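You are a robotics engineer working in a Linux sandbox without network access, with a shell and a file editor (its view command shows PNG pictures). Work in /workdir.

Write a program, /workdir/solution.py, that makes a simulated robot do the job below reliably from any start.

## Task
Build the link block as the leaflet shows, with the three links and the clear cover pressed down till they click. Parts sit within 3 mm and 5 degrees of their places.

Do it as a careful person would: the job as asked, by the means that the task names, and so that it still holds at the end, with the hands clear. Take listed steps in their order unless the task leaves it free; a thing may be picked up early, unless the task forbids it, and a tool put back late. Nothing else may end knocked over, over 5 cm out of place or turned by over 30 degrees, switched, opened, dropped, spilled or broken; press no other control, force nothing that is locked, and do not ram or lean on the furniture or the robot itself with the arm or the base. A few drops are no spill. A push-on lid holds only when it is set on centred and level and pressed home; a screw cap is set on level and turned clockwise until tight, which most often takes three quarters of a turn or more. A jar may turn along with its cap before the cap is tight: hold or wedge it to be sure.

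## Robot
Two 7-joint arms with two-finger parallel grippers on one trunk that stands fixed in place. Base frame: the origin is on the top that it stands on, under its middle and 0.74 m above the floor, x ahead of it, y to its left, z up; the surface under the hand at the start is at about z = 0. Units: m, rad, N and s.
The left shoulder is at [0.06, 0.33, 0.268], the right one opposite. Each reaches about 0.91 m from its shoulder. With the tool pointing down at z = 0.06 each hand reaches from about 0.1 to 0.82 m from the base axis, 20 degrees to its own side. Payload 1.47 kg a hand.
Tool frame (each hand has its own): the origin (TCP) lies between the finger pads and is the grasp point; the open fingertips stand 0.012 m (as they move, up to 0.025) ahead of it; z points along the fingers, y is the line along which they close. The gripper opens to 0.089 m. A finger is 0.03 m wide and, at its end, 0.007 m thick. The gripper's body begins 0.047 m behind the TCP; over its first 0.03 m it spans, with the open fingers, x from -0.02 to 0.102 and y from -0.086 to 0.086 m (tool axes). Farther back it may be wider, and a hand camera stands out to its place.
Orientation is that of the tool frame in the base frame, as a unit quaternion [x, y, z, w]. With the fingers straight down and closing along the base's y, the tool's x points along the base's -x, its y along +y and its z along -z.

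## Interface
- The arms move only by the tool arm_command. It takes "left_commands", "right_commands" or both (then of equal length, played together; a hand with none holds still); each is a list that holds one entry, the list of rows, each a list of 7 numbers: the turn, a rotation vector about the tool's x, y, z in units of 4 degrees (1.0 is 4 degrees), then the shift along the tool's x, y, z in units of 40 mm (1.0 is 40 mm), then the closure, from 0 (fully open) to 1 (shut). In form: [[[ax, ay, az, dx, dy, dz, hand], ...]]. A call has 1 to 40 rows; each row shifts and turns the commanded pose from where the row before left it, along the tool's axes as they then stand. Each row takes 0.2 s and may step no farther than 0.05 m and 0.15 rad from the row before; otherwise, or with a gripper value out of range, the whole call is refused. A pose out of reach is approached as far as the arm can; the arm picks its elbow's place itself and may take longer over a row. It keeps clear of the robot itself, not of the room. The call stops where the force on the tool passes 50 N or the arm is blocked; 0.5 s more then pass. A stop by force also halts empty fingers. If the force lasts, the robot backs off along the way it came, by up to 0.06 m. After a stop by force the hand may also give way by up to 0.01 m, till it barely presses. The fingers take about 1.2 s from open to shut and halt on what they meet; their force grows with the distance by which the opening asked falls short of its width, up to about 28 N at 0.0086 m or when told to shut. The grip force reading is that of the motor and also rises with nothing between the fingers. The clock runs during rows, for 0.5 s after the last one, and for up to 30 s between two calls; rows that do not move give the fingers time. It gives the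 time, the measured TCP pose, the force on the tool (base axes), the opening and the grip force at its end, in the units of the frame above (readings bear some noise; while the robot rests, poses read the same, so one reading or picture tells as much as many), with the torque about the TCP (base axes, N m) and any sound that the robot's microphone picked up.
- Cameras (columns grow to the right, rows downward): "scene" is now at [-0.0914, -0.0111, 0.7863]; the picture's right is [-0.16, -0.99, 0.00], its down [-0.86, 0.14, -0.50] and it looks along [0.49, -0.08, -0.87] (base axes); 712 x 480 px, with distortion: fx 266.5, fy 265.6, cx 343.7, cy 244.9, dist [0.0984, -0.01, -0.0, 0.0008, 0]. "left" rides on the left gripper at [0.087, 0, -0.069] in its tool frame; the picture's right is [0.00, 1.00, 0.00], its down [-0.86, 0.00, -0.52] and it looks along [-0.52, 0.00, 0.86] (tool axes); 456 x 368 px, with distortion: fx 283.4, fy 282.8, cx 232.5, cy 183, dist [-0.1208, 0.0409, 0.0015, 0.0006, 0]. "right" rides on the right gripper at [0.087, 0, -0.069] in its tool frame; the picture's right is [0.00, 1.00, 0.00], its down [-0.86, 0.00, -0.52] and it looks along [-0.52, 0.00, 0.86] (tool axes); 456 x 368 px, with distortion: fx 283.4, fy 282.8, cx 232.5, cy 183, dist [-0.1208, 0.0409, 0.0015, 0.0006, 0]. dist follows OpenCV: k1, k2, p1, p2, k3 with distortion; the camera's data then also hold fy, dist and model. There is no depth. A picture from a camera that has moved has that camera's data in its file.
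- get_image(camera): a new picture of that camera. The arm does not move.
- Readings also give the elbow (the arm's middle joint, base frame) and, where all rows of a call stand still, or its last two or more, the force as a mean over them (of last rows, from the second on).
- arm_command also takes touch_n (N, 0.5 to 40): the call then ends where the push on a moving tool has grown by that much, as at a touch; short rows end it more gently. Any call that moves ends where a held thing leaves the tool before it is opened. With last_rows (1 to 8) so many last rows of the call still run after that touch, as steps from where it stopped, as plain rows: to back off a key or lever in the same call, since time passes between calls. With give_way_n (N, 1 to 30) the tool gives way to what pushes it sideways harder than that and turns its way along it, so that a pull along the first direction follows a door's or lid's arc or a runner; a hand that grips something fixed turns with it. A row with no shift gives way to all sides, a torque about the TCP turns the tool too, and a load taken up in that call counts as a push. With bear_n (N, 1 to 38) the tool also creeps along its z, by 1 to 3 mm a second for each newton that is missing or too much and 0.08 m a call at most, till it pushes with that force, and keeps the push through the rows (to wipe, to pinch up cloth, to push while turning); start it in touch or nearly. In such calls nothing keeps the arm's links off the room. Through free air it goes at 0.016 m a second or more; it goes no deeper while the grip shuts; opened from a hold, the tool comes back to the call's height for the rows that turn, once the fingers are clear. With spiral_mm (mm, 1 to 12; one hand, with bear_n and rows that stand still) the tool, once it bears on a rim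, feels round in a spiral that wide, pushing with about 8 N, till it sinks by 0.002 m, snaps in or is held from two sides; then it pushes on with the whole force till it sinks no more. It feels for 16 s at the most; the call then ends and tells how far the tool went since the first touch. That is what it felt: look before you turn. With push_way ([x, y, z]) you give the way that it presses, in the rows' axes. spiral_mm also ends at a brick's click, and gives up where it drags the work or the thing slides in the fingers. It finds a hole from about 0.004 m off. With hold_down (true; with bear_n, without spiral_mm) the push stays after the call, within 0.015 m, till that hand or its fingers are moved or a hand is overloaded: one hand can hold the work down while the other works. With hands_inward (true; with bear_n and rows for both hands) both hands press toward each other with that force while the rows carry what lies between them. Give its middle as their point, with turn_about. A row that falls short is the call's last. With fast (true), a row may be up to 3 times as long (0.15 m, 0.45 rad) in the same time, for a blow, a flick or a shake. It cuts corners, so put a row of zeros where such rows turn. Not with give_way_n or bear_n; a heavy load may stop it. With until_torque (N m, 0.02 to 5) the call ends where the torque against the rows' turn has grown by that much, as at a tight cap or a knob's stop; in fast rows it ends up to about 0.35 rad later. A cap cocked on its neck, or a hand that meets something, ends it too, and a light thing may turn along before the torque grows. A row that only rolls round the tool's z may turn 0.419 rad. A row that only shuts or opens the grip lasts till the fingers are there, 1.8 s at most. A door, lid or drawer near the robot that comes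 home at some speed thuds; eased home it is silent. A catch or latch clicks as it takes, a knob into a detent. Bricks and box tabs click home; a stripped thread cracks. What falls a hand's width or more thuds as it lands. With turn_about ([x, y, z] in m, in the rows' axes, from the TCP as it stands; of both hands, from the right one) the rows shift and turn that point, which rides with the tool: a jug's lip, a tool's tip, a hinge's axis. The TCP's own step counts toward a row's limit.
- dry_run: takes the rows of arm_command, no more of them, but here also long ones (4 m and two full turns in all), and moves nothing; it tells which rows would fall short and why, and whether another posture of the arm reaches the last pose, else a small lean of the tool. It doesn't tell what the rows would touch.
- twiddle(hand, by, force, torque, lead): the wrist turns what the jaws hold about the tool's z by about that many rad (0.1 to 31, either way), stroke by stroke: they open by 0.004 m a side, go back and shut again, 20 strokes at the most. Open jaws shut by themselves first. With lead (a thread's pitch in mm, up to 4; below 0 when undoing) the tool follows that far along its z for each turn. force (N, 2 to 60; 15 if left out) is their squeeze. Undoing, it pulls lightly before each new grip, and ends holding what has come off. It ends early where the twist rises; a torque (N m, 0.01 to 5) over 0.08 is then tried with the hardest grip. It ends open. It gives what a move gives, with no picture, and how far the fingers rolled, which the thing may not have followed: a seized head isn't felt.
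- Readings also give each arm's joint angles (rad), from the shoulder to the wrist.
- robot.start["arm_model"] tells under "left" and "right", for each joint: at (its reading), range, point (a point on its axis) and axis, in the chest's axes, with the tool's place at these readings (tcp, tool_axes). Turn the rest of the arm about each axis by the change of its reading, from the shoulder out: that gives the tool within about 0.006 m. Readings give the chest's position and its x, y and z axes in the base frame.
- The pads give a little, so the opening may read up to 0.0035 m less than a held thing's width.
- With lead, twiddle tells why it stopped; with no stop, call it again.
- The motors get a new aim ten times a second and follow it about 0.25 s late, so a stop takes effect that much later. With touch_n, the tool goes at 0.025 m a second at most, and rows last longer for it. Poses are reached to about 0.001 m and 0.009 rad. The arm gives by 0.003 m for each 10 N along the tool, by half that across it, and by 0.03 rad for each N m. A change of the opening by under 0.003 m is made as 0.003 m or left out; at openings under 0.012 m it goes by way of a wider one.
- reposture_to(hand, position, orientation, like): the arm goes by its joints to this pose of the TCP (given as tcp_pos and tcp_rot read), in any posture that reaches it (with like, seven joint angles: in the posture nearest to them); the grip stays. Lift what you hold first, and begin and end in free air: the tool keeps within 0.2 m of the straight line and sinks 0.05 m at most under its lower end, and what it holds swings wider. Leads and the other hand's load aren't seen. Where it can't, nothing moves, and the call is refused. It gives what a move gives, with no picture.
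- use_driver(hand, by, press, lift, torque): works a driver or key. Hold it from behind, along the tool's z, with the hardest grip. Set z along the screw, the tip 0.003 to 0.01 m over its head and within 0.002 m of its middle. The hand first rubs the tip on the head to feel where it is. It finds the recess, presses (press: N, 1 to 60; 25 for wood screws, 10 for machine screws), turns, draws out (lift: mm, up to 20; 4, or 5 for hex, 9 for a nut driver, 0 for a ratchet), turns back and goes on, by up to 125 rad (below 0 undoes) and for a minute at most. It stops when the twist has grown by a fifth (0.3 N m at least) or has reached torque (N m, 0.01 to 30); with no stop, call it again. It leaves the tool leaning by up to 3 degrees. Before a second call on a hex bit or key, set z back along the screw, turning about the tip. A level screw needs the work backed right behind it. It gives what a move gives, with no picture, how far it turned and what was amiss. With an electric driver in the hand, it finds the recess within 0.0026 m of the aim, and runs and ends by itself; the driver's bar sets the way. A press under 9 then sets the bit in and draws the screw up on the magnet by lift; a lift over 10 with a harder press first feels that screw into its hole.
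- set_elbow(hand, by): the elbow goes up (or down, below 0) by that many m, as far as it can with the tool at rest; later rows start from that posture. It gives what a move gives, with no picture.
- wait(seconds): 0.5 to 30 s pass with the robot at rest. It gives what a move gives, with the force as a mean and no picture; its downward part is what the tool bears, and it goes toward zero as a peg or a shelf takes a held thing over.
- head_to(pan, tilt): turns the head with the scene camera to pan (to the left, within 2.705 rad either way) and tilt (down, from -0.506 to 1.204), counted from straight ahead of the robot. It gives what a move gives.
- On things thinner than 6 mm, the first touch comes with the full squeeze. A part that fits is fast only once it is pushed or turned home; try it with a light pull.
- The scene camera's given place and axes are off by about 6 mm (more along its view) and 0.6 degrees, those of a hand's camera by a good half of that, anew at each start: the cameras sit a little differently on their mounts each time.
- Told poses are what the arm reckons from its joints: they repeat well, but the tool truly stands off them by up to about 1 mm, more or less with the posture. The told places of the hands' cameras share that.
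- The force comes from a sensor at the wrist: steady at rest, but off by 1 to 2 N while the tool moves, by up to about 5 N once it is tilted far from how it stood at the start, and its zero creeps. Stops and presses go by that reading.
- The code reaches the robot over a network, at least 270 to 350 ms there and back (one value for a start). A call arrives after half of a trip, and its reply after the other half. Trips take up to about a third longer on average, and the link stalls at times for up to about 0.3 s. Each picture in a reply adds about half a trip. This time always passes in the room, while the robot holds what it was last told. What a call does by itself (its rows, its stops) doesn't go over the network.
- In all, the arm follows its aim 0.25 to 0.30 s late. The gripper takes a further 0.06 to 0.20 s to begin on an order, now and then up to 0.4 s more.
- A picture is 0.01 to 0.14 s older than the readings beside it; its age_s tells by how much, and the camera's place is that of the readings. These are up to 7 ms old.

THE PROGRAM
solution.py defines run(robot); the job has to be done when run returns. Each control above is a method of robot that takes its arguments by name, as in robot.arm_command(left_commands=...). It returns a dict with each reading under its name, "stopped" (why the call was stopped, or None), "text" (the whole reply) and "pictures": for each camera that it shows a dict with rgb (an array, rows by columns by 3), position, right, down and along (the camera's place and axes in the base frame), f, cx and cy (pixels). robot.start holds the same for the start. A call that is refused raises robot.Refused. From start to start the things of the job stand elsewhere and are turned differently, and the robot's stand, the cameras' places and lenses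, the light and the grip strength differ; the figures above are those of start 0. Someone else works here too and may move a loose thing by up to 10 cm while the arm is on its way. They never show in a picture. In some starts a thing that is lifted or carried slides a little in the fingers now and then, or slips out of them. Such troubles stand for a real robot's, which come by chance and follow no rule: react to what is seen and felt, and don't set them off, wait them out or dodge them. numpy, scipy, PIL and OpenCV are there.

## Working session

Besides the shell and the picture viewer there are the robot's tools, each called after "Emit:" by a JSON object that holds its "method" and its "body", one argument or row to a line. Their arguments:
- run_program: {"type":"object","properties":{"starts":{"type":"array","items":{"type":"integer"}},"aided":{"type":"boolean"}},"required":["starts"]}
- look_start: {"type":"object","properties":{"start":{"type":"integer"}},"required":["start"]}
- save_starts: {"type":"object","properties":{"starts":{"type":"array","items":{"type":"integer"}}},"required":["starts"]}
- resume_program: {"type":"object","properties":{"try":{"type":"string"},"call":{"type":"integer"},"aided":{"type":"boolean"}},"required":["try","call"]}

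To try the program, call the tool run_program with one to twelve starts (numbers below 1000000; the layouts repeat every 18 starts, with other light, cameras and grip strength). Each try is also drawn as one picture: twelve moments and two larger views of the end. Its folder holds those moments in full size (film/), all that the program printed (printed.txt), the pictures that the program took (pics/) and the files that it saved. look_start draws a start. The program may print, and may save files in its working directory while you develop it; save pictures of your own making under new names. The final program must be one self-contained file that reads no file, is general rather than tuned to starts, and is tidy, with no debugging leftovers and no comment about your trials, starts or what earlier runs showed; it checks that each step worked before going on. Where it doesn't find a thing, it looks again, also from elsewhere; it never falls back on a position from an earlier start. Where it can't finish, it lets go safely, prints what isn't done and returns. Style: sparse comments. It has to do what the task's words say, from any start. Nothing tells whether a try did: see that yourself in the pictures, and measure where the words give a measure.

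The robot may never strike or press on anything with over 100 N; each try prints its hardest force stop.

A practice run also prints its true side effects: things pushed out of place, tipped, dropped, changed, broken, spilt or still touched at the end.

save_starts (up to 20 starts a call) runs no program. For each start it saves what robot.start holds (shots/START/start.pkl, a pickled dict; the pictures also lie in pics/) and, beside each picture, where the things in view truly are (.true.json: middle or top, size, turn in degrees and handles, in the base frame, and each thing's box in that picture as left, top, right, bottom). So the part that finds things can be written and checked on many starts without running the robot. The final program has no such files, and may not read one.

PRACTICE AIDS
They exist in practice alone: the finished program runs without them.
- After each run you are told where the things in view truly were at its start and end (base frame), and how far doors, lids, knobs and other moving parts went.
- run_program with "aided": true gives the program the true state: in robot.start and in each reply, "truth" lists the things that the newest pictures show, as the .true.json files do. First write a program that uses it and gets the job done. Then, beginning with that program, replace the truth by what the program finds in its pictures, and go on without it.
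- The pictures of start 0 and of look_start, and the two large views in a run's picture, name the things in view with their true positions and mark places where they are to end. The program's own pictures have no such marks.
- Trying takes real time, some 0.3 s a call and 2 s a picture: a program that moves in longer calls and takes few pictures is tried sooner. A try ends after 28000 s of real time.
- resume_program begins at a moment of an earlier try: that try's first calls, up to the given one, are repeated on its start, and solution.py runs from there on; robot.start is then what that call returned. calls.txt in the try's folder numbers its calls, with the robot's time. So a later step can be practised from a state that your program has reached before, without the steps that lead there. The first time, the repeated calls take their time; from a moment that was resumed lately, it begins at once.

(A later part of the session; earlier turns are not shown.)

```bash
cd /workdir; cat dev/p3_find.py
```

```text
# ---------------------------------------------------------------- finding things

TABLE = (0.04, -0.66), (0.66, 0.56)


def cloud(xs, ys, zs):
    spans = [span if isinstance(span, tuple) else sorted({-span, span}) for span in (xs, ys, zs)]
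    return list(itertools.product(*spans))


# Where each sort of thing has a colour (weights above 0) and where it has not.
TEMPLATES = {
    TERMINAL: [("gold", 0.5, cloud(3, 3, (6, 16, 27))), ("gold", 0.5, cloud(4, 5, (38, 46))),
               ("gold", -0.5, ring(0, 0, 10, 16, 6) + ring(0, 0, 42, 17, 6))],
    LINK: [("red", 0.85, cloud(3.5, (-18, -6, 6, 18), (22, 32))), ("copper", 0.25, cloud(0, (-27, -9, 9, 27), (4, 14))),
           ("red", -0.6, cloud(13, 10, (27,)) + cloud(0, 28, (30,)) + cloud(0, 10, (11, 43)))],
    BARRIER: [("blue", 1.0, cloud(0, (-30, -10, 10, 30), (20, 45, 70))),
              ("blue", -0.5, cloud(8, 20, (72,)) + cloud(0, 41, (30, 66)) + cloud(0, 20, (82,)))],
    BASE: [("brown", 0.6, cloud((-73, -38, -13, 13, 38, 73), (-34, 0, 34), (28,))),
           ("white", 0.4, cloud(90, (-25, 0, 25), (8,)) + cloud((-60, -20, 20, 60), 47, (8,))),
           ("brown", -0.5, cloud(88, (-25, 0, 25), (28,)) + cloud((-60, -20, 20, 60), 48, (28,)))],
    BOARD: [("dark", 1.0, cloud(124, (-80, -30, 30, 80), (18,)) + cloud((-110, -55, 0, 55, 110), (-94, 0, 94), (18,))),
            ("dark", -0.8, cloud(138, (-80, -30, 30, 80), (12,)) + cloud((-110, -55, 0, 55, 110), 108, (12,)))],
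    LEAFLET: [("white", 1.0, cloud((-200, -100, 0, 100, 200), (-94,), (8,)) + cloud((-200, 0, 200), (-80,), (48,))),
              ("white", -0.8, cloud((-200, -100, 0, 100, 200), (-108,), (0,)) + cloud(222, (-90, -80), (32,)))],
    KNOB: [("black", 1.0, ring(0, 0, 93, 9, 8)), ("black", -1.0, ring(0, 0, 93, 22, 12))],
    COVER: [("lengthwise", 0.6, cloud((-72, -48, -24, 0, 24, 48, 72), 43, (0, 84))),
            ("crosswise", 0.4, cloud(83, (-33, -11, 11, 33), (0, 84))),
            ("upward", 0.4, cloud(83, 43, (10, 31, 53, 74)))]}

# The ways in which each can rest: its tilt, how far it is sunk into a board, and the turn after which it looks alike.
RESTS = {
    TERMINAL: [(turn("x", 0), 0, 15), (turn("x", 0), 14, 15), (turn("y", 90), 0, 360), (turn("x", 180), 0, 15)],
    LINK: [(turn("y", 0), 0, 180), (turn("y", 0), 14, 180), (turn("y", 90), 0, 360), (turn("y", 180), 0, 180)],
    BARRIER: [(turn("y", 0), 14, 180), (turn("y", 0), 0, 180), (turn("y", 90), 0, 180)],
    COVER: ([(turn("x", angle), 0, 180) for angle in (0, 90, 180)] + [(turn("y", 90), 0, 180)]
            + [(turn("x", angle), 0, 360) for angle in (79, 146, 169)]
            + [(turn("y", 164), 0, 360), (turn("y", 10) @ turn("x", 90), 0, 360)])}

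SURE = {TERMINAL: 0.9, LINK: 0.85, BARRIER: 1.0, COVER: 1.15, BASE: 0.35, BOARD: 0.45, LEAFLET: 0.35}


class Scan:
    """What all views show on level slices over an area, fine enough for one kind of thing."""

    def __init__(self, kind, views, known, area):
        self.cell = cell = float(np.clip(kind.radius / 14, 0.003, 0.006 if kind is not COVER else 0.0035))
        self.template, self.views = TEMPLATES[kind], views
        self.border = math.ceil((kind.radius + 0.03) / cell) + 1
        spans = [np.arange(low - self.border * cell, high + self.border * cell, cell) for low, high in zip(*area)]
        self.grid = np.stack(np.meshgrid(*spans, indexing="ij"), -1)
        self.places = self.cut(self.grid)
        known = [thing for thing in known if thing.kind is not BOARD]
        self.sights = functools.cache(lambda colour: [view.sight(known, colour) for view in views])
        self.slices = {}

    def cut(self, image, i=0, j=0):
        return image[self.border + i:image.shape[0] - self.border + i, self.border + j:image.shape[1] - self.border + j]

    def slice(self, colour, level):
        """The mean of a colour over the views; with no colour, the edges' direction as a doubled angle."""
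        if (colour, level) not in self.slices:
            points = np.dstack([self.grid, np.full(self.grid.shape[:2], level * self.cell)])
            total, count = 0, 0.3 if colour else 1.0
            for view, sight in zip(self.views, self.sights(colour)):
                pixels = view.project(points)
                seen = (sample(sight, pixels) > 1 - level * self.cell).astype(np.float32)
                if colour:
                    total = total + seen * sample(view.colours[colour], pixels)
                else:
                    seen = cv2.erode(seen, np.ones((3, 3)))
                    image = sample(view.rgb, pixels)
                    slope = cv2.Sobel(image, -1, 0, 1) + 1j * cv2.Sobel(image, -1, 1, 0)
                    total = total - seen * (slope ** 2).sum(2) / ((abs(slope) ** 2).sum(2) + 1200)
                count = count + seen
            self.slices[colour, level] = total / count
        return self.slices[colour, level]

    def score(self, pose):
        total = np.zeros(self.places.shape[:2], np.float32)
        for colour, weight, points in self.template:
            factor = weight / len(points)
            if colour in DIRECTIONS:
                x, y, z = pose[:3, DIRECTIONS.index(colour)]
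                if abs(z) > 0.5:
                    continue
                colour, factor = None, factor * complex(x, -y) ** 2
            cells = np.round(apply(pose, np.array(points) * MM) / self.cell).astype(int)
            total += (factor * sum(self.cut(self.slice(colour, k), i, j) for i, j, k in cells)).real
        return total

    def best(self, poses):
        """The score and the pose of the best among the poses, each tried at every place."""
        scores = np.array([self.score(pose) for pose in poses])
        index, i, j = np.unravel_index(scores.argmax(), scores.shape)
        return scores.max(), shift(*self.places[i, j]) @ poses[index]


DIRECTIONS = "lengthwise", "crosswise", "upward"


def ground_levels(places, known):
    """The heights that a thing may rest on, each with the places where it is found."""
    levels = {0: np.ones(places.shape[:2], bool)}
    for thing in known:
        if thing.kind in (BOARD, BASE):
            local = abs((places - thing.pose[:2, 3]) @ thing.pose[:2, :2]) - thing.kind.high[:2]
            top = round(thing.kind.high[2] / MM)
            levels[0] &= local.max(-1) > -0.01
            levels[top] = levels.get(top, False) | (local.max(-1) < 0.008)
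    return levels


def resting(kind, tilt):
    """The pose in which a thing so tilted stands on the table at the origin."""
    pose = tilt @ shift(*-kind.middle)
    return raised(pose, -apply(pose, kind.corners)[:, 2].min())


def guesses(kind, views, known, count, area=TABLE):
    """Rough poses from the template, the best first."""
    scan, found = Scan(kind, views, known, area), []
    for tilt, sunk, span in RESTS.get(kind, [(np.eye(4), 0, 360 if kind is LEAFLET else 180)]):
        rest = resting(kind, tilt)
        yaws = np.linspace(0, span, math.ceil(math.radians(span) * kind.radius / scan.cell / 1.5), endpoint=False)
        for level, allowed in ground_levels(scan.places, known if kind in RESTS else []).items():
            if sunk and level != 18 or not allowed.any():
                continue
            poses = [flat(0, 0, (level - sunk) * MM, yaw) @ rest for yaw in yaws]
            scores = np.array([scan.score(pose) for pose in poses]) * allowed
            best = scores.max(0)
            peaks = (best == ndimage.maximum_filter(best, int(0.8 * kind.radius / scan.cell))) & (best > 0.05)
            found += [(best[i, j], shift(*scan.places[i, j]) @ poses[scores[:, i, j].argmax()])
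                      for i, j in np.argwhere(peaks)]
    found.sort(key=lambda entry: -entry[0])
    return found[:count]


def tumbled(kind, views, known, count, area):
    """Rough poses in any attitude, also on top of other things, the best first."""
    if kind is COVER:
        return perched(views, known, count, area)
    scan, found = Scan(kind, views, known, area), []
    for attitude in Rotation.random(500, random_state=0).as_rotvec():
        rest = resting(kind, spin(attitude))
        found.append(scan.best([raised(rest, height) for height in np.arange(0, 0.09, 0.006)]))
    return sorted(found, key=lambda entry: -entry[0])[:count]


def perched(views, known, count, area):
    """Rough poses of the cover with its knob up: the knob is found first, then the tilt about it."""
    centred = shift(*-KNOB.middle)
    scan = Scan(KNOB, views, known, (area[0] - 0.025, area[1] + 0.025))
    knob = apply(scan.best([raised(centred, height) for height in np.arange(0.09, 0.17, 0.003)])[1], KNOB.middle)
    scan = Scan(COVER, views, known, (knob[:2] - 0.0035, knob[:2] + 0.005))
    found = [scan.best([raised(spin((x, y, 0)) @ turn("z", yaw) @ centred, knob[2]) for yaw in range(0, 180, 5)])
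             for x, y in itertools.product(np.arange(-0.88, 0.9, 0.08), repeat=2) if math.hypot(x, y) < 0.9]
    return sorted(found, key=lambda entry: -entry[0])[:count]


def colour_match(thing, views, others=()):
    """How well the colours at the thing's place fit its template."""
    bodies, total = bodies_near(thing, others), 0.0
    for colour, weight, points in TEMPLATES[thing.kind]:
        points, values = apply(thing.pose, np.array(points) * MM), []
        alike = bodies_near(thing, others, colour)
        for view in views:
            pixels, eye = view.project(points), view.pose[:3, 3]
            seen = view.inside(pixels) & ~(hidden(eye, points, bodies + view.fingers, MM)
                                           | hidden(eye, 2 * points - eye, alike, MM))
            values += list(sample(view.colours[colour], pixels[None])[0][seen])
        total += weight * sum(values) / (len(values) + 0.1 * len(points))
    return total


def turned(pose, point, rotation):
    return pose @ shift(*point) @ rotation @ shift(*-np.array(point))


def variants(kind, pose):
    """The poses that the template cannot tell from this one."""
    if kind is TERMINAL and abs(pose[2, 2]) > 0.7:
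        return [pose @ turn("z", angle) for angle in range(0, 180, 30)]
    if kind is TERMINAL:
        return [turned(pose, kind.middle, turn("x", flip) @ turn("z", angle)) for flip in (0, 180) for angle in (0, 90)]
    if kind is BARRIER and pose[2, 2] < -0.1:
        return [turned(pose, kind.middle, turn("x", 180))]
    if kind is COVER:
        ends = (0, 90, 180, 270) if abs(pose[2, 0]) < 0.7 else (0, 180)
        return [turned(pose, (0, 0, 0.0425), turn("x", angle)) for angle in ends]
    return [pose]


def quality(thing, views, others=()):
    if thing.kind is COVER:
        return 1.6 * support(thing, views, others) + 0.8 * support(Thing(KNOB, thing.pose), views, others)
    return support(thing, views, others) + colour_match(thing, views, others)


def best_fit(kind, starts, views, spread, others, measure=quality, axes=np.eye(3)):
    """The score and the pose of the best fit from several first poses."""
    fits = []
    for pose in starts:
        thing = Thing(kind, pose)
        refine([thing], views, spread, (7, 4, 2, 1.5), others, axes)
        fits.append((measure(thing, views, others), thing.pose))
    return max(fits, key=lambda fit: fit[0])


def around(pose, step):
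    return [shift(x, y) @ pose for x, y in ((0, 0), (step, 0), (-step, 0), (0, step), (0, -step))]


def settle(kind, pose, views, others):
    """The best fit near a rough pose; it leans only where that clearly fits better."""
    fits = []
    for variant in variants(kind, pose):
        thing = Thing(kind, variant)
        refine([thing], views, (6, 6, 6, 4, 4, 6) if kind is COVER else (5, 5, 0, 0, 0, 15), (5, 3, 1.5), others)
        fits.append((quality(thing, views, others), thing))
    score, thing = max(fits, key=lambda fit: fit[0])
    if len(views) > 2 and kind in RESTS:
        leaning = Thing(kind, thing.pose)
        refine([leaning], views, (4, 4, 4, 8, 8, 8), (4, 3, 1.5), others)
        bonus = quality(leaning, views, others) - (0.0 if kind is COVER else 0.08)
        if bonus > score:
            return bonus, leaning
    return score, thing


def fit_freely(kind, starts, views, others):
    """The best fit in any attitude; the best so far is tried again turned about each of its axes."""
    centre, spread = np.mean(TEMPLATES[KNOB if kind is COVER else kind][0][2], 0) * MM, (5, 5, 5, 12, 12, 12)
    for angles in [(-4, 4)] * 2 if kind is COVER else (range(30, 360, 30), range(-40, 41, 20), (-10, 10)):
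        pose = best_fit(kind, starts, views, spread, others)[1]
        starts = [pose] + [turned(pose, centre, turn(axis, angle)) for axis in "xyz" for angle in angles if angle]
    return best_fit(kind, variants(kind, best_fit(kind, starts, views, spread, others)[1]), views, spread, others)


def overlap(first, second):
    """Whether two things would take up the same room."""
    def core(thing):
        return apply(thing.pose, thing.kind.middle + 0.5 * (thing.kind.corners - thing.kind.middle))
    return any((core(a) @ block[:, :3].T + block[:, 3]).max(1).min() < 0
               for a, b in ((first, second), (second, first)) for block in b.blocks)


def apart(things, known):
    """Those of the things that overlap neither an earlier one nor a known one of their kind."""
    kept = []
    for thing in things:
        if not any(other.kind is thing.kind and overlap(thing, other) for other in [*kept, *known]):
            kept.append(thing)
    return kept


def find(kind, views, known, count, hints=()):
    """The parts of a kind that show clearly, the surest first, and the places that may hold further ones."""
    rough = [Thing(kind, pose) for _, pose in guesses(kind, views, known, 3 + 5 * count)]
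    fits = [settle(kind, pose, views, known) for pose in [*(thing.pose for thing in rough), *hints]]
    for score, thing in fits: thing.score = score  # DEV
    clear = apart([thing for score, thing in sorted(fits, key=lambda fit: -fit[0]) if score > SURE[kind]], known)
    return clear, apart(rough, [*clear, *known])


def identify(part, views, known):
    """The score and the pose of what close views show at the part's place, however it lies."""
    kind, area = part.kind, (part.middle[:2] - 0.035, part.middle[:2] + 0.035)
    starts = [part.pose] + [pose for _, pose in guesses(kind, views, known, 16 if kind is COVER else 5, area)]
    fits = [settle(kind, pose, views, known) for pose in starts]
    fits.append(settle(kind, max(fits, key=lambda fit: fit[0])[1].pose, views, known))
    fits = [(score, thing.pose) for score, thing in fits]
    score, pose = fit_freely(kind, [pose for _, pose in tumbled(kind, views, known, 10, area)], views, known)
    fits.append((score - 0.1 * (kind is not COVER), pose))
    return max((fit for fit in fits if apart([Thing(kind, fit[1])], known)), key=lambda fit: fit[0], default=(0, None))


def find_large(kind, views, known, count):
    rough = guesses(kind, views, known, 3 * count)
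    return apart([Thing(kind, pose) for score, pose in rough if score > SURE[kind]], [])[:count]


def label_contrast(base, views):
    """How much more the base's -y side shows the pale label than its +y side."""
    total = 0.0
    for view, side in itertools.product(views, (-1, 1)):
        eye = view.pose[:3, 3]
        if side * unit(apply(inverse(base.pose), eye) - (0, side * 0.04, 0.017))[1] < 0.25:
            continue
        spots = np.array([-70, -62, -54, 54, 62, 70, *range(-36, 37, 8)])
        points = apply(base.pose, np.array([(x, side * 40, 17) for x in spots]) * MM)
        pixels = view.project(points)
        seen = view.inside(pixels, 2) & ~hidden(eye, points, view.fingers, MM)
        label, plain = seen & (abs(spots) < 42), seen & (abs(spots) > 42)
        if label.sum() > 4 and plain.sum() > 2:
            light = np.log(sample(view.rgb, pixels[None])[0][:, 1] + 8)
            total -= side * (np.median(light[label]) - np.median(light[plain]) - 0.15)
    return total
```

```bash
cd /workdir; cat dev/p4_arm.py
```

```text
# ---------------------------------------------------------------- arms

FULL_WIDTH = 0.0888
FOOT_RADIUS = 0.077
SAG = 0.008  # how far a load may slide down between the fingers
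WORKING_RANGE = np.array([(-2.2, 2.2), (-2, 2), (-1.8, 1.8), (0, 3.2), (-2.3, 2.3), (-0.9, 3), (-3.1, 3.1)])
CAMERA_MOUNT = shift(0.087, 0, -0.069) @ turn("y", -31.2) @ turn("z", 90)


def fingertip(width):
    return math.sqrt(0.055 ** 2 - (width / 2 - 0.0092) ** 2) - 0.0295


def hand_spheres(width):
    """Spheres (x, y, z, radius) that fill the gripper; the fingers come first."""
    half, tip = width / 2 / MM, fingertip(width) / MM
    one_side = [(x, half + 3.5, tip - z, 3.7) for x in (-11.7, -4, 4, 11.7) for z in (3.3, 11, 19, 28, 37)]
    one_side += [(x, half + 9, tip - z, 4) for x in (-4.5, 4.5) for z in (11, 20, 30)]
    one_side += [(x, half + 11, tip - 46, 9) for x in (-6, 6)]
    one_side += [(0, half + 24, tip - 58, 10), (0, 46 + 0.6 * half, tip - 70 - 0.15 * half, 13)]
    one_side += [(0, 35, -67, 23), (0, 26, -100, 31)]
    middle = [(0, 0, -68, 23), (0, 0, -100, 33), (0, 0, -140, 44), (-42, 0, -96, 20), (-42, 0, -116, 20),
              (87, 0, -76, 22), (58, 0, -100, 13)]
    return np.array([(x, side * y, z, r) for x, y, z, r in one_side for side in (-1, 1)] + middle) * MM


def clearance(spheres, blocks, floor=0.0):
    """Least room between spheres (..., n, 4) and convex blocks (k, 6, 4) or the floor."""
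    room = spheres[..., 2] - floor
    if len(blocks):
        outside = spheres[..., :3] @ blocks[..., :3].reshape(-1, 3).T + blocks[..., 3].ravel()
        room = np.minimum(room, outside.reshape(*room.shape, -1, 6).max(-1).min(-1))
    return (room - spheres[..., 3]).min(-1)


def carried(poses, spheres):
    poses = np.asarray(poses)
    centres = spheres[:, :3] @ poses[:, :3, :3].transpose(0, 2, 1) + poses[:, None, :3, 3]
    return np.concatenate([centres, np.broadcast_to(spheres[:, 3:], (*centres.shape[:2], 1))], -1)


def sphere_gap(first, second):
    distance = np.linalg.norm(first[..., None, :3] - second[:, :3], axis=-1)
    return (distance - first[..., None, 3] - second[:, 3]).min((-1, -2))


def line(start, end, step=0.045, degrees=8.0, long_way=False):
    """Poses from start to end; the tool rolls about its own axis while that axis swings."""
    relative = inverse(start) @ end
    axis = np.cross(UP, relative[:3, 2])
    swing = unit(axis) * math.atan2(np.linalg.norm(axis), relative[2, 2])
    roll = heading((spin(-swing) @ relative)[:3, 0])
    if long_way:
        roll -= math.copysign(360, roll)
    way = end[:3, 3] - start[:3, 3]
    sweep = math.hypot(roll, math.degrees(np.linalg.norm(swing)))
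    count = max(1, math.ceil(np.linalg.norm(way) / step), math.ceil(sweep / degrees))
    return [shift(*way * t) @ start @ spin(swing * t) @ turn("z", roll * t) for t in np.arange(1, count + 1) / count]


def polyline(poses, **options):
    return [pose for a, b in zip(poses, poses[1:]) for pose in line(a, b, **options)]


def between(first, second):
    return np.linspace(first, second, max(6, int(abs(second - first).max() / 0.06)))


class Arm:
    """One arm: its kinematics, its readings and its plain moves."""

    def __init__(self, robot, name):
        self.robot, self.name = robot, name
        start = robot.start
        model = start["arm_model"][name]
        chest = shift(*start["chest position"])
        chest[:3, :3] = np.array(start["chest axes"]).T
        self.zero = np.array(model["at"])
        self.limits = np.clip(model["range"], WORKING_RANGE[:, :1], WORKING_RANGE[:, 1:])
        self.points = apply(chest, model["point"])
        self.axes = unit(np.array(model["axis"]) @ chest[:3, :3].T)
        self.twists = np.zeros((7, 4, 4))
        self.twists[:, :3, :3] = np.cross(np.eye(3), self.axes[:, None])
        self.twists[:, :3, 3] = np.cross(self.points, self.axes)
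        self.rest = shift(*model["tcp"])
        self.rest[:3, :3] = Rotation.from_matrix(np.array(model["tool_axes"]).T).as_matrix()
        self.rest = chest @ self.rest
        self.foot = self.points[0, :2]
        self.side = math.copysign(1, self.foot[1])
        self.camera_fix = np.eye(4)
        self.other = None
        self.held = self.grip = None
        self.misses = 0
        self.refused = []
        self.closure = 0.0
        self.heard = ""
        self.read(start)
        self.aim = self.pose
        self.parking = 0.3, 0.57 * self.side, 0.32
        self.parked = self.postures(pointing_down(self.parking))[0]

    def read(self, reply):
        name = self.name
        self.pose = shift(*reply[name + "_tcp_pos"])
        self.pose[:3, :3] = Rotation.from_quat(reply[name + "_tcp_rot"]).as_matrix()
        self.joints = np.array(reply[name + "_joint angles"])
        self.width = reply[name + "_gripper_width"]
        self.force = np.array(reply[name + "_ft_force"])
        self.torque = np.array(reply[name + "_ft_torque"])

    def chain(self, joints):
        """Tool poses, joint points and joint axes for many postures."""
        angles = (np.atleast_2d(joints) - self.zero)[..., None, None]
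        links = np.eye(4) + np.sin(angles) * self.twists + (1 - np.cos(angles)) * (self.twists @ self.twists)
        for i in range(1, 7):
            links[:, i] = links[:, i - 1] @ links[:, i]
        points = (links[..., :3, :3] @ self.points[..., None])[..., 0] + links[..., :3, 3]
        axes = (links[..., :3, :3] @ self.axes[..., None])[..., 0]
        return links[:, 6] @ self.rest, points, axes

    def solve(self, goal, joints, rounds):
        """Moves postures to the goal by least joint motion, as the arm itself does."""
        joints = np.array(joints, float, ndmin=2)
        for left in range(rounds, -1, -1):
            tools, points, axes = self.chain(joints)
            error = np.hstack([goal[:3, 3] - tools[:, :3, 3], rotvec(goal @ tools.transpose(0, 2, 1))])
            reached = abs(error).max(1) < 5e-4
            if reached.all() or not left:
                return joints, reached
            jacobian = np.concatenate([np.cross(axes, tools[:, None, :3, 3] - points), axes], 2)
            square = jacobian.transpose(0, 2, 1) @ jacobian + 2e-5 * np.eye(6)
            step = (jacobian @ np.linalg.solve(square, error[..., None]))[..., 0]
            joints += step * np.minimum(1, 0.5 / np.maximum(abs(step).max(1, keepdims=True), 1e-9))

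    def trace(self, joints, poses):
        """Postures along a path of rows, or None if the arm cannot follow it freely."""
        out, least = [joints], min(0.04, self.slack(joints) - 0.01)
        for pose in poses:
            joints, reached = self.solve(pose, joints, 4)
            if not reached[0] or self.slack(joints[0]) < least or abs(joints[0] - out[-1]).max() > 0.5:
                return None
            out.append(joints[0])
        return np.array(out)

    def slack(self, joints):
        """How far postures are within the working range; the wrist bends backward only while it is hardly rolled."""
        wrist = np.maximum(joints[..., 5] - 0.1, 1.0 - abs(joints[..., 4]))
        return np.minimum(wrist, np.minimum(joints - self.limits[:, 0], self.limits[:, 1] - joints).min(-1))

    def strain(self, joints):
        """How poor postures are: a low elbow, a joint near its end, a straight elbow or wrist."""
        joints = np.atleast_2d(joints)
        elbow = self.chain(joints)[1][:, 3, 2]
        return (8 * np.maximum(0, 0.48 - elbow) + 5 * np.maximum(0, 0.25 - self.slack(joints))
                + 3 * np.maximum(0, 0.9 - joints[:, 3]) + 1.5 * np.maximum(0, 0.45 - joints[:, 5]))

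    def postures(self, goal):
        """Postures that reach the goal, the best first."""
        bearing = math.radians(heading(goal[:2, 3] - self.foot)) * self.axes[0, 2]
        seeds = [(bearing - 0.8 * twist, -0.4, twist, 2.3, roll, bend, 0)
                 for twist in (-0.9, -0.4, 0, 0.4, 0.9) for roll, bend in ((0, 1), (1.4, 1), (-1.4, 1), (0, -0.4))]
        joints, reached = self.solve(goal, seeds, 18)
        joints[:, 0::2] = wrap(joints[:, 0::2], 2 * math.pi)
        joints = joints[reached & (self.slack(joints) > 0.06)]
        cost = self.strain(joints) + 0.3 * abs(joints[:, 2]) + 0.1 * abs(joints[:, 0])
        return joints[np.argsort(cost)]

    def body(self, joints, width):
        """Spheres of the arm's links and of its hand."""
        tools, points, _ = self.chain(joints)
        shoulder, elbow, wrist, flange = (points[:, i] for i in (1, 3, 4, 6))
        centres = [0.5 * (shoulder + elbow), elbow, 0.7 * elbow + 0.3 * wrist, 0.35 * elbow + 0.65 * wrist, wrist,
                   flange - 0.09 * tools[:, :3, 2], flange - 0.035 * tools[:, :3, 2]]
        radii = np.tile([[0.14], [0.105], [0.085], [0.075], [0.07], [0.055], [0.05]], (len(tools), 1, 1))
        return np.concatenate([np.stack(centres, 1), radii], -1), carried(tools, hand_spheres(width))

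    def trunk_room(self, spheres):
        """Room between spheres and both arms' feet and the camera mast."""
        rooms = []
        for centre, radius, top in ((self.foot, FOOT_RADIUS, 0.3), (self.other.foot, FOOT_RADIUS, 0.3),
                                    ((-0.03, 0.0), 0.075, 0.8)):
            beside = np.linalg.norm(spheres[..., :2] - centre, axis=-1)
            rooms.append(np.hypot(beside, np.maximum(0, spheres[..., 2] - top)) - radius - spheres[..., 3])
        return np.min(rooms, 0).min(-1)

    def fits(self, joints, blocks, margin, width=None, other=None):
        """Whether all postures keep the arm and its load clear; other is the second arm's posture."""
        links, hand = self.body(joints, self.width if width is None else width)
        if self.trunk_room(hand).min() < 0 or self.trunk_room(links[:, 4:]).min() < -0.02:
            return False
        if clearance(links, blocks).min() < 0.01 or clearance(hand, blocks).min() < margin:
            return False
        if other is not None:
            their_links, their_hand = (part[0] for part in self.other.body(other, self.other.width))
            if min(sphere_gap(links, np.vstack([their_links, their_hand])).min(),
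                   sphere_gap(hand, their_links).min(), sphere_gap(hand, their_hand).min()) < 0.008:
                return False
        return True

    def send(self, poses, **options):
        """Plays rows through the poses and returns the last reply."""
        for first in range(0, len(poses), 40):
            rows = []
            for pose in poses[first:first + 40]:
                step = inverse(self.aim) @ pose
                rows.append([*map(float, np.degrees(rotvec(step)) / 4), *map(float, step[:3, 3] / 0.04),
                             self.closure])
                self.aim = pose
            try:
                reply = self.robot.arm_command(**{self.name + "_commands": [rows]}, **options)
            except self.robot.Refused as refusal:
                raise Trouble(f"the {self.name} arm refused a move: {refusal}") from None
            self.take_in(reply, bool(options))
            if reply["stopped"]:
                break
        return reply

    def take_in(self, reply, pressed=False):
        self.read(reply)
        self.other.read(reply)
        self.heard += str(reply.get("heard") or "")
        distance, angle = gap(self.aim, self.pose)
        if pressed or reply["stopped"] or distance > 2 * MM or angle > 1.2:
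            self.aim = self.pose

    def follow(self, poses):
        reply = self.send(poses)
        if not reply["stopped"] and 2 * MM < gap(poses[-1], self.pose)[0] < 0.03:
            reply = self.send(line(self.aim, poses[-1]))
        if reply["stopped"] or gap(poses[-1], self.pose)[0] > 0.012:
            raise Trouble(f"the {self.name} hand did not get where it should: {reply['stopped']}")

    def move(self, *poses, step=0.045):
        self.follow(polyline([self.aim, *poses], step=step))

    def repose(self, joints, goal=None):
        goal = self.chain(joints)[0][0] if goal is None else goal
        try:
            reply = self.robot.reposture_to(
                hand=self.name, position=goal[:3, 3].tolist(), like=joints.tolist(),
                orientation=Rotation.from_matrix(goal[:3, :3]).as_quat().tolist())
        except self.robot.Refused:
            note('REFUSED', self.joints.round(2).tolist(), joints.round(2).tolist())  # DEV
            self.refused += [joints, self.joints] if len(self.refused) > 1 else [joints]
            return False
        self.aim = goal
        self.take_in(reply)
        if reply["stopped"]:
            raise Trouble(f"the {self.name} arm was stopped: {reply['stopped']}")
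        return True

    def set_width(self, width):
        self.closure = float(np.clip(1 - width / FULL_WIDTH, 0, 1))
        return self.send([self.aim])

    def feel(self, newtons, *poses):
        """Goes slowly through the poses from where the tool really is; tells whether it met something."""
        self.aim = self.pose
        return bool(self.send(polyline([self.aim, *poses], step=0.005), touch_n=newtons)["stopped"])

    def press(self, newtons, rows=6, **options):
        """Bears straight down."""
        return self.send([self.aim] * rows, bear_n=newtons, push_way=(-self.aim[2, :3]).tolist(), **options)

    def load(self):
        """What the hand holds, placed in the room: a list of one thing or none."""
        return [Thing(self.held.kind, self.pose @ self.held.pose)] if self.held else []

    def check_hold(self):
        if self.held and self.width < 0.5 * self.grip.width:
            name, self.held = self.held.kind.name, None
            raise Trouble(f"the {name} has left the fingers")

    def look(self):
        return View(self.robot.get_image(camera=self.name)["pictures"][self.name], self)

    # Travel

    def passable(self, joints, blocks):
        if not self.fits(joints, blocks, 0.008, other=self.other.joints):
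            return False
        if not self.held:
            return True
        load = carried(self.chain(joints)[0] @ self.held.pose, self.held.kind.filling)
        return (min(clearance(load, blocks).min(), clearance(load - (0, 0, SAG, 0), blocks).min()) > 0.008
                and self.trunk_room(load).min() > -0.006)

    def goes_on(self, joints, goal, onward, strain=9.0):
        trace = self.trace(joints, polyline([goal, *onward]))
        return (trace is not None and self.strain(trace).max() < strain
                and self.fits(trace, np.zeros((0, 6, 4)), -1.0))

    def effort(self, poses, blocks, width, alone=True):
        """The strain of following the poses in a good posture; infinite if there is none."""
        for joints in self.postures(poses[0])[:5]:
            trace = self.trace(joints, polyline(poses))
            if trace is not None and self.fits(trace, blocks, -1.0, width, self.other.parked if alone else None):
                return self.strain(trace).max()
        return math.inf

    def row_way(self, goal, onward, blocks):
        """A path of rows to the goal that is clear and ends in a good posture."""
        low = max(self.aim[2, 3], goal[2, 3])
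        for height in (None, low, low + 0.04, low + 0.1):
            ends = [pose if height is None else raised(pose, height - pose[2, 3]) for pose in (self.aim, goal)]
            for long_way in (False, True):
                poses = line(*ends, long_way=long_way)
                if ends[0][2, 3] > self.aim[2, 3] + MM:
                    poses = line(self.aim, ends[0]) + poses
                if ends[1][2, 3] > goal[2, 3] + MM:
                    poses += line(ends[1], goal)
                trace = self.trace(self.joints, poses) if len(poses) < 40 else None
                if trace is None:
                    continue
                limit = max(0.5, self.strain(self.joints)[0] + 0.1) if len(poses) < 8 else 0.5
                if (self.strain(trace[-1])[0] < limit and self.passable(trace[1:], blocks)
                        and self.goes_on(trace[-1], goal, onward, limit + 0.5)):
                    return poses
        return None

    def swing_ok(self, first, second, blocks):
        """Whether the straight way in joint space is clear and stays near the tool's straight line."""
        if any(min(abs(first - joints).max(), abs(second - joints).max()) < 0.03 for joints in self.refused):
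            return False
        joints = between(first, second)
        places = self.chain(joints)[0][:, :3, 3]
        straight = np.linspace(places[0], places[-1], len(places))
        return (joints[:, 5].min() > 0.35 and np.linalg.norm(places - straight, axis=1).max() < 0.17
                and places[:, 2].min() > min(places[0, 2], places[-1, 2]) - 0.04
                and self.passable(joints[1:], blocks))

    def lifted(self, joints, blocks):
        """Clear steps up and toward the middle of the arm's range, each with the posture that it leads to."""
        pose = self.chain(joints)[0][0]
        outward = backed(pose, 0.15)[:2, 3] - self.foot
        pull = unit(outward) * (np.clip(np.linalg.norm(outward), 0.28, 0.38) - np.linalg.norm(outward))
        high = max(0.12, 0.34 - pose[2, 3])
        level = spin(unit(np.cross(UP, pose[:3, 2])) * math.acos(min(1, -pose[2, 2])))
        upright = shift(*pose[:3, 3]) @ level @ shift(*-pose[:3, 3])
        options = [([], joints)]
        for steps in ([shift(z=0.06)], [shift(*pull, 0.03)], [shift(z=0.06), shift(*pull, 0.09)],
                      [shift(z=0.11), shift(*pull, high)], [shift(z=0.06), shift(*pull, 0.12) @ upright]):
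            trace = self.trace(joints, polyline([pose] + [step @ pose for step in steps]))
            if trace is not None and self.passable(trace[1:], blocks):
                options.append((steps, trace[-1]))
        return options

    def swing(self, goal, target, blocks):
        """Goes to the target posture: rows out, joint moves across, rows in. False if there is no way."""
        def routes(first, last):
            mean = (first + last) / 2
            high = np.array([mean[0] + 0.8 * mean[2], -0.42, 0, 2.05, 0, 1.45, mean[6]])
            return [first, last], [first, mean, last], [first, high, last]

        ends = self.lifted(target, blocks)
        for _ in range(5):
            starts = self.lifted(self.joints, blocks)
            pairs = sorted(itertools.product(range(len(starts)), range(len(ends))), key=sum)
            ways = ((starts[i][0], stops, ends[j][0]) for i, j in pairs for stops in routes(starts[i][1], ends[j][1]))
            for out, stops, into in ways:
                if all(self.swing_ok(a, b, blocks) for a, b in zip(stops, stops[1:])):
                    break
            else:
                return False
            if out:
                self.move(*[step @ self.aim for step in out])
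            poses = [step @ goal for step in into[::-1]] + [goal]
            if all(self.repose(joints) for joints in stops[1:-1]) and self.repose(stops[-1], poses[0]):
                if into:
                    self.move(*poses[1:])
                return True
        return False

    def travel(self, goal, blocks, onward=()):
        """Goes through free air to the goal, in a posture from which the onward poses can be followed."""
        self.refused = []
        poses = self.row_way(goal, onward, blocks)
        if poses:
            return self.follow(poses)
        postures = self.postures(goal)
        cost = 0.4 * np.arange(len(postures)) ** 0.5 + 0.3 * abs(postures - self.joints).max(1, initial=0)
        for target in postures[np.argsort(cost + self.strain(postures))][:12]:
            if self.goes_on(target, goal, onward) and self.passable(target, blocks) and self.swing(goal, target, blocks):
                return
        raise NoWay(f"the {self.name} hand finds no clear way")
```

```bash
cd /workdir; sed -n 1,400p dev/p5_job.py
```

```text
# ---------------------------------------------------------------- grips

class Grip:
    """The tool's pose in a part's frame: the fingers come along way, close along across, and reach to the point."""

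    def __init__(self, point, way, across, width, lean, offset, cost, room=16):
        frame = shift(*np.array(point) * MM)
        frame[:3, :3] = np.array([np.cross(across, way), across, way]).T
        corner = 0.015 if lean < 0 else -0.015
        self.width, self.opening = width * MM, (width + room) * MM
        self.pose = (frame @ shift(corner * (1 - abs(lean) / 45) + offset * MM) @ turn("y", lean)
                     @ shift(-corner, 0, -fingertip(self.width)))
        self.tag = f"{'TSB'[int(way[2]) + 1]}{width:.0f}{'+' if sum(across) > 0 else '-'}" + (f"/{lean}" if lean else "") + (f"o{offset}" if offset else "") + (f"n{np.round(point).astype(int).tolist()}" if room < 16 else "")  # DEV
        self.narrow = room < 16
        self.from_top = way[2] < 0 and abs(lean) < 40 and not self.narrow
        self.cost = cost + abs(lean) / 25 + abs(offset) / 12 + 4 * (not self.from_top)


def grips(points, way, across, width, leans=(0, -15, 15, -30, 30), offsets=(0,), cost=0.0):
    """Grips with the camera on either side; those from the side also come from the opposite one."""
    mirrors = [(1, 1, 1)] + [(-1, -1, 1)] * bool(points[0] or points[1] or not way[2])
    return [Grip(np.multiply(points, mirror), np.multiply(way, mirror), side * np.array(across), width, lean, offset, cost)
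            for mirror in mirrors for side in (1, -1) for lean in leans for offset in offsets]


@functools.cache
def narrow_grips(kind):
    """Shallow grips from all sides, for a part that has fallen between other things."""
    found = []
    for across, angle, offset, depth in itertools.product((X, -X, Y, -Y), range(0, 360, 15), range(-36, 37, 9), (8, 14)):
        way = spin(across * math.radians(angle))[:3, 2]
        axes = np.array([np.cross(across, way), across, way])
        points = (kind.points - kind.middle) @ axes.T / MM
        points = points[abs(points[:, 0] - offset) < 16.5]
        if kind is COVER or not len(points):
            continue
        tip = points[:, 2].min() + depth
        half = points[points[:, 2] < tip + 1.5, 1].max()
        touched = points[(abs(points[:, 0] - offset) < 13) & (points[:, 2] < tip - 2) & (points[:, 1] > half - 0.3)]
        span = np.linalg.norm(np.ptp(touched, axis=0)) if len(touched) else 0
        if span > 5:
            lever = np.linalg.norm(touched.mean(0)[::2])
            found.append(Grip(kind.middle / MM + (offset, 0, tip) @ axes, way, across, 2 * half, 0, 0,
                              1 + lever / span + 8 / depth, 8))
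    return found


X, Y, Z = np.eye(3)
GRIPS = {
    TERMINAL: (grips((0, 0, 34), -Z, Y, 16.4, (0, -15, 15), (0, -7, 7))
               + grips((0, 0, 37.5), -Z, X, 12, (0, -15, 15), (0, -7, 7), 0.5)
               + grips((0, 0, 28), -Z, Y, 16.4, (-30, 30, -38, 38), (0, -6, 6, -12, 12))
               + grips((0, 0, 28), -Z, X, 14.1, (-30, 30, -38, 38), (0, -6, 6, -12, 12), 0.5)
               + grips((5, 0, 9), X, Y, 14) + grips((0, 5, 9), Y, X, 14)
               + grips((0, 0, 18), Z, X, 14) + grips((0, 0, 18), Z, Y, 14)),
    LINK: (grips((0, 0, 20), -Z, X, 14) + grips((5, 0, 10), X, Y, 62)
           + grips((5, 0, 37), X, Y, 44, cost=1) + grips((0, 0, 14), Z, X, 3)),
    BARRIER: grips((0, 0, 64), -Z, X, 4) + grips((1, 0, 30), X, Y, 68),
    COVER: (grips((0, 0, 92), -Z, X, 27.2, (0,)) + grips((0, 0, 92), -Z, Y, 27.2, (0,))
            + grips((0, 0, 88), -Z, X, 27.2, (-45, 45, -55, 55)) + grips((0, 0, 88), -Z, Y, 27.2, (-45, 45, -55, 55))
            + grips((82, 0, 26), Z, X, 2.5, (-45, 45, -35, 35, -55, 55), cost=2))}

STEPS = ([(TERMINAL, flat(x * MM, y * MM, 0.012, 90)) for x, y in HOLES]
         + [(LINK, shift(x * MM, 0, 0.048)) for x in (-52, 0, 52)]
         + [(BARRIER, shift(x * MM, 0, 0.012)) for x in (-26, 26)] + [(COVER, shift(0, 0, 0.0085))])
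RIM = {TERMINAL: 0.016, LINK: 0.014, BARRIER: 0.016, COVER: 0.0195}
CLICKING = LINK, COVER
STATIONS = ((0.26, 0.05, 0.33, 0, -12), (0.28, 0.3, 0.33, 0, -12), (0.3, 0.42, 0.3, -90, -10),
            (0.32, 0.05, 0.33, 180, -10), (0.32, 0.3, 0.33, 180, -10))
STANDOFF = 0.06


def on_table(point):
    return 0.1 < point[0] < 0.55 and abs(point[1]) < 0.55


def cheapest(options, extra):
    """The (cost, item) that costs least once the slowly computed extra is added."""
    best = math.inf, None
    for cost, item in sorted(options, key=lambda option: option[0]):
        if cost >= best[0]:
            break
        best = min(best, (cost + extra(*item), item), key=lambda option: option[0])
    return best


def tightness(arm, poses, width, blocks):
    """A cost for how narrowly the hand passes along the poses; infinite if it does not."""
    if poses[0][2, 2] > -0.4:
        return math.inf
    spheres = carried([poses[0], *polyline(poses, step=0.015)], hand_spheres(width))
    rooms = clearance(spheres, blocks)
    if rooms[0] < 0.0085 or rooms.min() < 0.0005 or arm.trunk_room(spheres).min() < 0:
        return math.inf
    return max(0.0, 1.5 - clearance(spheres, blocks, -1.0).min() / 0.005)


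def path_cost(arm, poses, width, blocks):
    cost = tightness(arm, poses, width, blocks)
    return cost if cost == math.inf else cost + arm.effort(poses, blocks, width)


@functools.cache
def partners(kind, grip):
    """The grips from the top with which the other hand can take over a part so held."""
    if kind is COVER or grip.narrow:
        return []
    hand = np.vstack([carried([grip.pose], hand_spheres(grip.width + room))[0] for room in (0, 0.012)])
    return [other for other in GRIPS[kind] if other.from_top and other.cost < 1
            and sphere_gap(carried([other.pose, backed(other.pose, 0.03)], hand_spheres(other.opening)), hand).min() > 0.004]


def meetings(giver, relative, place):
    """Poses of the giver's tool at the place, with costs, such that the other tool comes from its own side."""
    along = unit(Z - relative[:3, 2])
    up = -(Z + relative[:3, 2])
    up = unit(up if np.linalg.norm(up) > 0.1 else np.cross(Y, along))
    frame = np.eye(4)
    frame[:3, :3] = np.array([along, np.cross(up, along), up]).T
    return [(abs(yaw) / 60 + abs(roll) / 90, flat(*place, yaw - 90 * giver.side) @ turn("x", roll) @ inverse(frame))
            for yaw in (0, -30, 30, -60, 60) for roll in (0, -30, 30, -60, 60, -90, 90)]


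def pinched(grip, part, tool, kind):
    """The part's pose in the tool's frame once the pads have centred it and laid it flat between them."""
    error = inverse(grip.pose) @ inverse(part) @ tool
    twist = rotvec(error) * (1 if kind is COVER else Y)
    return inverse(grip.pose @ shift(*error[:3, 3] * (1, 0, 1)) @ spin(twist))


# ---------------------------------------------------------------- the job

class Job:
    def __init__(self, robot):
        self.arms = left, right = Arm(robot, "left"), Arm(robot, "right")
        left.other, right.other = right, left
        self.pillars = [Thing(PILLAR, shift(*arm.foot)) for arm in self.arms]
        self.furniture, self.loose, self.fitted, self.mirages = [], [], [], []
        self.base = None
        self.calibrated, self.stale = False, True
        self.surveys = 0
        self.tries = collections.Counter()

    def things(self, but=None):
        fitted = [Thing(kind, self.base.pose @ seat) for kind, seat in self.fitted]
        things = [*self.pillars, *self.furniture, self.base, *fitted, *self.loose]
        return [thing for thing in things if thing and thing is not but]

    def blocks(self, but=None):
        if not self.base:
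            return np.array([box((450, 800), (-450, 300), (0, 270)).planes, box((0, 800), 800, (0, 130)).planes])
        return np.array([block for thing in self.things(but) if thing.kind is not PILLAR for block in thing.blocks])

    def holder(self):
        return next((arm for arm in self.arms if arm.held), None)

    # Getting about

    def visit(self, arm, poses):
        """Goes to the first of the poses that can be reached; tells whether there was one."""
        blocks = np.array([*self.blocks(), *(thing.block for thing in arm.other.load())])
        for pose in poses:
            try:
                arm.travel(pose, blocks)
                return True
            except NoWay:
                pass
        return False

    def park(self, arm):
        if np.linalg.norm(arm.pose[:3, 3] - arm.parking) > 0.03:
            yaws = heading(-arm.pose[:3, 0]), 0, arm.side * 90, 180
            self.visit(arm, [pointing_down(arm.parking, yaw) for yaw in yaws])

    def withdraw(self, arm):
        """Takes the hand straight up, or else straight back, until it and its load are clear of everything."""
        blocks = self.blocks()
        for way, distance in itertools.product((raised, backed), (0, 0.025, 0.05, 0.08, 0.12)):
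            poses = line(arm.aim, way(arm.aim, distance))
            trace = arm.trace(arm.joints, poses)
            if trace is not None and arm.passable(trace[-1], blocks):
                if distance:
                    arm.follow(poses)
                return

    def look_around(self, arm, point, height, first_yaw=0.0):
        """Up to three pictures from over the point, with the camera on different sides."""
        self.park(arm.other)
        views = []
        way = 90 if math.cos(math.radians(first_yaw + 90)) > 0 else -90
        outward = shift(*0.06 * unit(point[:2] - arm.foot))
        for index in range(4):
            pose = pointing_down((*point[:2], height), first_yaw + way * index) @ shift(-0.01 if index % 2 else 0.02)
            poses = pose, raised(pose, 0.05), outward @ pose, shift(-0.05, 0, 0.03) @ pose
            if len(views) < 3 and self.visit(arm, poses):
                views.append(arm.look())
        return views

    # Seeing

    def survey(self):
        """Looks over the whole table with both hands and finds everything that is not yet fitted."""
        views = []
        dx, dy, dyaw = ((0, 0, 0), (-0.02, 0.06, 35), (0.01, -0.06, -35))[self.surveys % 3]
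        self.surveys += 1
        for arm in self.arms:
            self.park(arm.other)
            for x, y, z, yaw, lean in STATIONS:
                y += dy + 0.1 * (arm.side < 0 and y > 0.1)
                if self.visit(arm, [pointing_down((x + dx, arm.side * y, z), arm.side * (yaw + dyaw), lean)]):
                    views.append(arm.look())
        if len(views) < 3:
            raise Trouble("the hands cannot get to look at the table")
        self.find_base(views)
        settled = [part.middle for part in self.loose if not part.doubtful]
        self.loose = []
        (wanted, seat), hunches = STEPS[len(self.fitted)], []
        for kind in RESTS:
            if self.missing(kind) > 0:
                known = [thing for thing in self.things() if thing.kind is not COVER]
                clear, faint = find(kind, views, known, self.missing(kind), [self.base.pose @ seat] * (kind is wanted))
                self.loose += sorted(clear, key=self.letdowns)[:self.missing(kind)]
                if kind is wanted and self.missing(kind) > 0:
                    area = self.base.middle[:2] - 0.1, self.base.middle[:2] + 0.1
                    faint[1:1] = [Thing(kind, pose) for _, pose in tumbled(kind, views, self.things(), 1, area)]
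                    hunches = sorted(faint, key=self.letdowns)[:3]
        for part in self.loose:
            moved = not any(np.linalg.norm(part.middle - middle) < 0.006 for middle in settled)
            part.doubtful = part.kind is COVER or bool(settled) and moved
        note('survey', [(t.kind.name[0] + '?' * t.doubtful, round(t.score, 2), (t.middle * 1000).round().tolist(), round(angle_between(t.pose[:3, 2], UP))) for t in self.loose])  # DEV
        while self.missing(wanted) > 0 and hunches:
            self.loose.append(hunches.pop(0))
            self.examine(self.nearest(self.loose[-1]), self.loose[-1])
        self.stale = False

    def missing(self, kind):
        """How many parts of the kind are neither fitted, nor held, nor known to lie about."""
        known = self.loose + [arm.held for arm in self.arms if arm.held]
        return sum(other is kind for other, _ in STEPS[len(self.fitted):]) - sum(part.kind is kind for part in known)

    def letdowns(self, part):
        return sum(np.linalg.norm(part.middle - middle) < 0.03 for middle in self.mirages)

    def nearest(self, part):
        return min(self.arms, key=lambda arm: np.linalg.norm(part.middle[:2] - arm.foot))

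    def examine(self, arm, part):
        """Finds from close by how the part lies; forgets it if it is not there."""
        height = part.middle[2] + 0.14
        views = part.views[arm] = self.look_around(arm, part.middle, height)
        if len(views) < 3:
            views = views + self.look_around(arm.other, part.middle, height)
        DUMP(part, views, self)  # DEV
        score, pose = identify(part, views, self.things(part)) if len(views) > 1 else (SURE[part.kind], part.pose)
        note('  examined', part.kind.name, len(views), round(score, 2), pose is not None and (delta(part.pose, pose), (apply(pose, part.kind.middle) * 1000).round().tolist(), pose[2, :3].round(2).tolist()))  # DEV
        if score < SURE[part.kind]:
            self.loose.remove(part)
            self.mirages.append(part.middle)
            self.stale = True
        else:
            part.pose = pose

    def find_base(self, views):
        leaflet = find_large(LEAFLET, views, self.pillars, 1)
        boards = find_large(BOARD, views, self.pillars + leaflet, 2)
        starts = [pose for _, pose in guesses(BASE, views, self.pillars + leaflet, 4)]
        if not leaflet or not starts:
            raise Trouble("the leaflet or the base is not to be seen")
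        self.furniture = leaflet + boards
        if not self.calibrated:
            self.base = Thing(BASE, starts[0])
            self.calibrate(views)
        last = self.base.pose
        starts = [pose if pose[:3, 0] @ last[:3, 0] > 0 else pose @ turn("z", 180) for pose in starts]
        self.base.pose = self.fit_base([last, *starts], views, self.pillars + leaflet)
        refine(boards, views, (5, 5, 0, 0, 0, 2), (6, 3, 2, 1.5), self.things())

    def fit_base(self, starts, views, others):
        score, pose = best_fit(assembly(self.fitted), starts, views, (4, 4, 0, 0, 0, 2), others,
                               lambda *fit: support(*fit, both_ways=True))
        note('  base', delta(self.base.pose, pose), round(score, 2))  # DEV
        if score < 0.38:
            raise Trouble("the base does not show clearly")
        return pose

    def calibrate(self, views):
        """Finds from the base how each hand's camera sits on its mount, and which side bears the label."""
        close = []
        things = [self.base] + [thing for thing in self.furniture if thing.kind is BOARD]
        others = [thing for thing in self.things() if thing not in things]
        freedom = dict(spread=(10, 10, 0, 0, 0, 3), others=others, lens=(4, 4, 8, 0.5, 0.5, 0.5))
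        for arm in self.arms[::-1]:
            arm.camera_fix = np.eye(4)
            own = [view for view in views if view.arm is arm]
            if len(own) < 2:
                raise Trouble(f"the {arm.name} hand cannot get to look at the table")
            refine(things, own, reaches=(10, 6, 3), **freedom)
            near = self.look_around(arm, self.base.middle, 0.13, heading(self.base.pose[:3, 1]))
            refine(things, own + near, reaches=(6, 3, 2, 1.5), **freedom)
            note('calibrated', arm.name, fixstr(arm.camera_fix), len(near), near and support(self.base, near))  # DEV
            if len(near) < 2 or support(self.base, near) < 0.5:
                raise Trouble("the base does not show clearly")
            close += near
        contrast = label_contrast(self.base, close + views)
        note('label', contrast)  # DEV
        if contrast < 0:
            self.base.pose = self.base.pose @ turn("z", 180)
        self.calibrated = True

    def check_base(self, view):
        """Measures the base anew from close by; its row of like parts is also tried one step on."""
        last = self.base.pose
        starts = around(last, 0.006) + [last @ shift(x) for x in (-0.052, 0.052)]
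        pose = self.fit_base(starts, [view], self.pillars + self.loose + view.arm.load() + view.arm.other.load())
        if gap(last, pose)[0] > 0.012:
            raise Trouble("the base is not where it was")
        self.base.pose = pose

    def check_load(self, arm):
        """Lets the other hand see from the side how the part that hangs over the base has slid between the fingers."""
        (part,), toward = arm.load(), heading(self.base.middle[:2] - arm.other.foot)
        options = []
        for side, skew, lean in itertools.product((0, 180), (0, -20, 20, -40, 40), (25, 5)):
            yaw = heading(arm.pose[:3, 1]) + side + skew
            pose = pointing_down((0, 0, 0), yaw, lean)
            pose = shift(*part.middle - 0.03 * UP - apply(pose @ CAMERA_MOUNT, 0.27 * Z)) @ pose
            options.append((abs(skew) + 0.2 * abs(wrap(yaw - toward)) - lean, pose))
        options.sort(key=lambda option: option[0])
        if not self.visit(arm.other, [pose for _, pose in options]):
            return
        view, own = arm.other.look(), self.base.pose
        self.check_base(view)
        tool = self.base.pose @ inverse(own) @ arm.pose
        self.base.pose = own
        starts = [raised(turned(tool, 0.018 * Z, turn("y", angle)) @ arm.held.pose, -slide)
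                  for angle in range(-24, 25, 6) for slide in (0, 0.006)]
        score, pose = best_fit(part.kind, starts, [view], (6, 0.2, 6, 0, 10, 0), self.things(), axes=tool[:3, :3])
        note('  load', delta(tool @ arm.held.pose, pose, tool), round(score, 2), round(wrap(heading(view.pose[:3, 2]) - heading(arm.pose[:3, 1]), 180)))  # DEV
        if score > SURE[part.kind]:
            arm.held.pose = inverse(tool) @ pose

    def check_part(self, part, views):
        spread = (3, 3, 2, 2, 2, 4) if len(views) > 2 else (3, 3, 0, 0, 0, 8)
        score, pose = best_fit(part.kind, around(part.pose, 0.004), views, spread, self.things(part))
        note('  part', delta(part.pose, pose), round(score, 2))  # DEV
        if score < 0.9 * SURE[part.kind]:
            raise Trouble(f"the {part.kind.name} is not where it was")
        part.pose = pose

    def in_seat(self, part, seat):
        error = inverse(self.base.pose @ seat) @ part.pose
        return (np.linalg.norm(apply(error, part.kind.middle) - part.kind.middle) < 0.003
                and angle_between(error[:3, 2], UP) < 6 and abs(wrap(heading(error[:3, 0]), 180)) < 10)

    def off_base(self, point):
        """How far the point lies beside the base; below 0 if it is over it."""
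        return (abs(apply(inverse(self.base.pose), point)[:2]) - BASE.high[:2]).max()

    # Choosing

    def seat_way(self, arm, grip, kind, seat):
        """The cost of bringing a part so gripped to its seat, and the better way round to do it."""
        if not grip.from_top:
            return math.inf, None
        blocks, options = self.blocks(), []
        for angle in (0, 180):
            place = seat @ turn("z", angle)
            tool = self.base.pose @ place @ grip.pose
            path = [raised(tool, self.hover(place)), tool]
            twist = 0.002 * gap(arm.pose, tool)[1]
            options.append((twist + tightness(arm, path, grip.width + 0.003, blocks), (path, place)))
        cost, choice = cheapest(options, lambda path, place: arm.effort(path, blocks, grip.width))
        return cost, choice and choice[1]

    def hover(self, seat):
        """How far over its seat a part hangs clear of all that is fitted."""
        tops = [place[2, 3] + kind.high[2] for kind, place in self.fitted]
        return max([0.05, *tops]) + SAG + 0.015 - seat[2, 3]

    def onward_cost(self, arm, grip, kind, seat):
        """What it takes to get a part so gripped toward the seat; with no seat, to set it down."""
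        if seat is not None and grip.from_top:
            return min(4.0, self.seat_way(arm, grip, kind, seat)[0])
        if seat is not None and partners(kind, grip):
            return 0.0
        return 1.0 + self.resting_way(arm, Thing(kind, inverse(grip.pose)), grip)[0]

    def choose(self, parts, seat, grips_for=GRIPS.get):
        """The cost and the (arm, part, grip) that serve best for the seat."""
        options = []
        for part in parts:
            blocks = self.blocks(part)
            for arm, grip in itertools.product(self.arms, grips_for(part.kind)):
                tool = part.pose @ grip.pose
                cost = (grip.cost + tightness(arm, [backed(tool, STANDOFF), tool], grip.opening, blocks)
                        + 2 * self.tries[arm, grip] + 8 * max(0.0, -arm.side * tool[1, 3] - 0.03)
                        + 0.5 * np.linalg.norm(tool[:2, 3] - arm.foot))
                options.append((cost, (arm, part, grip)))
```

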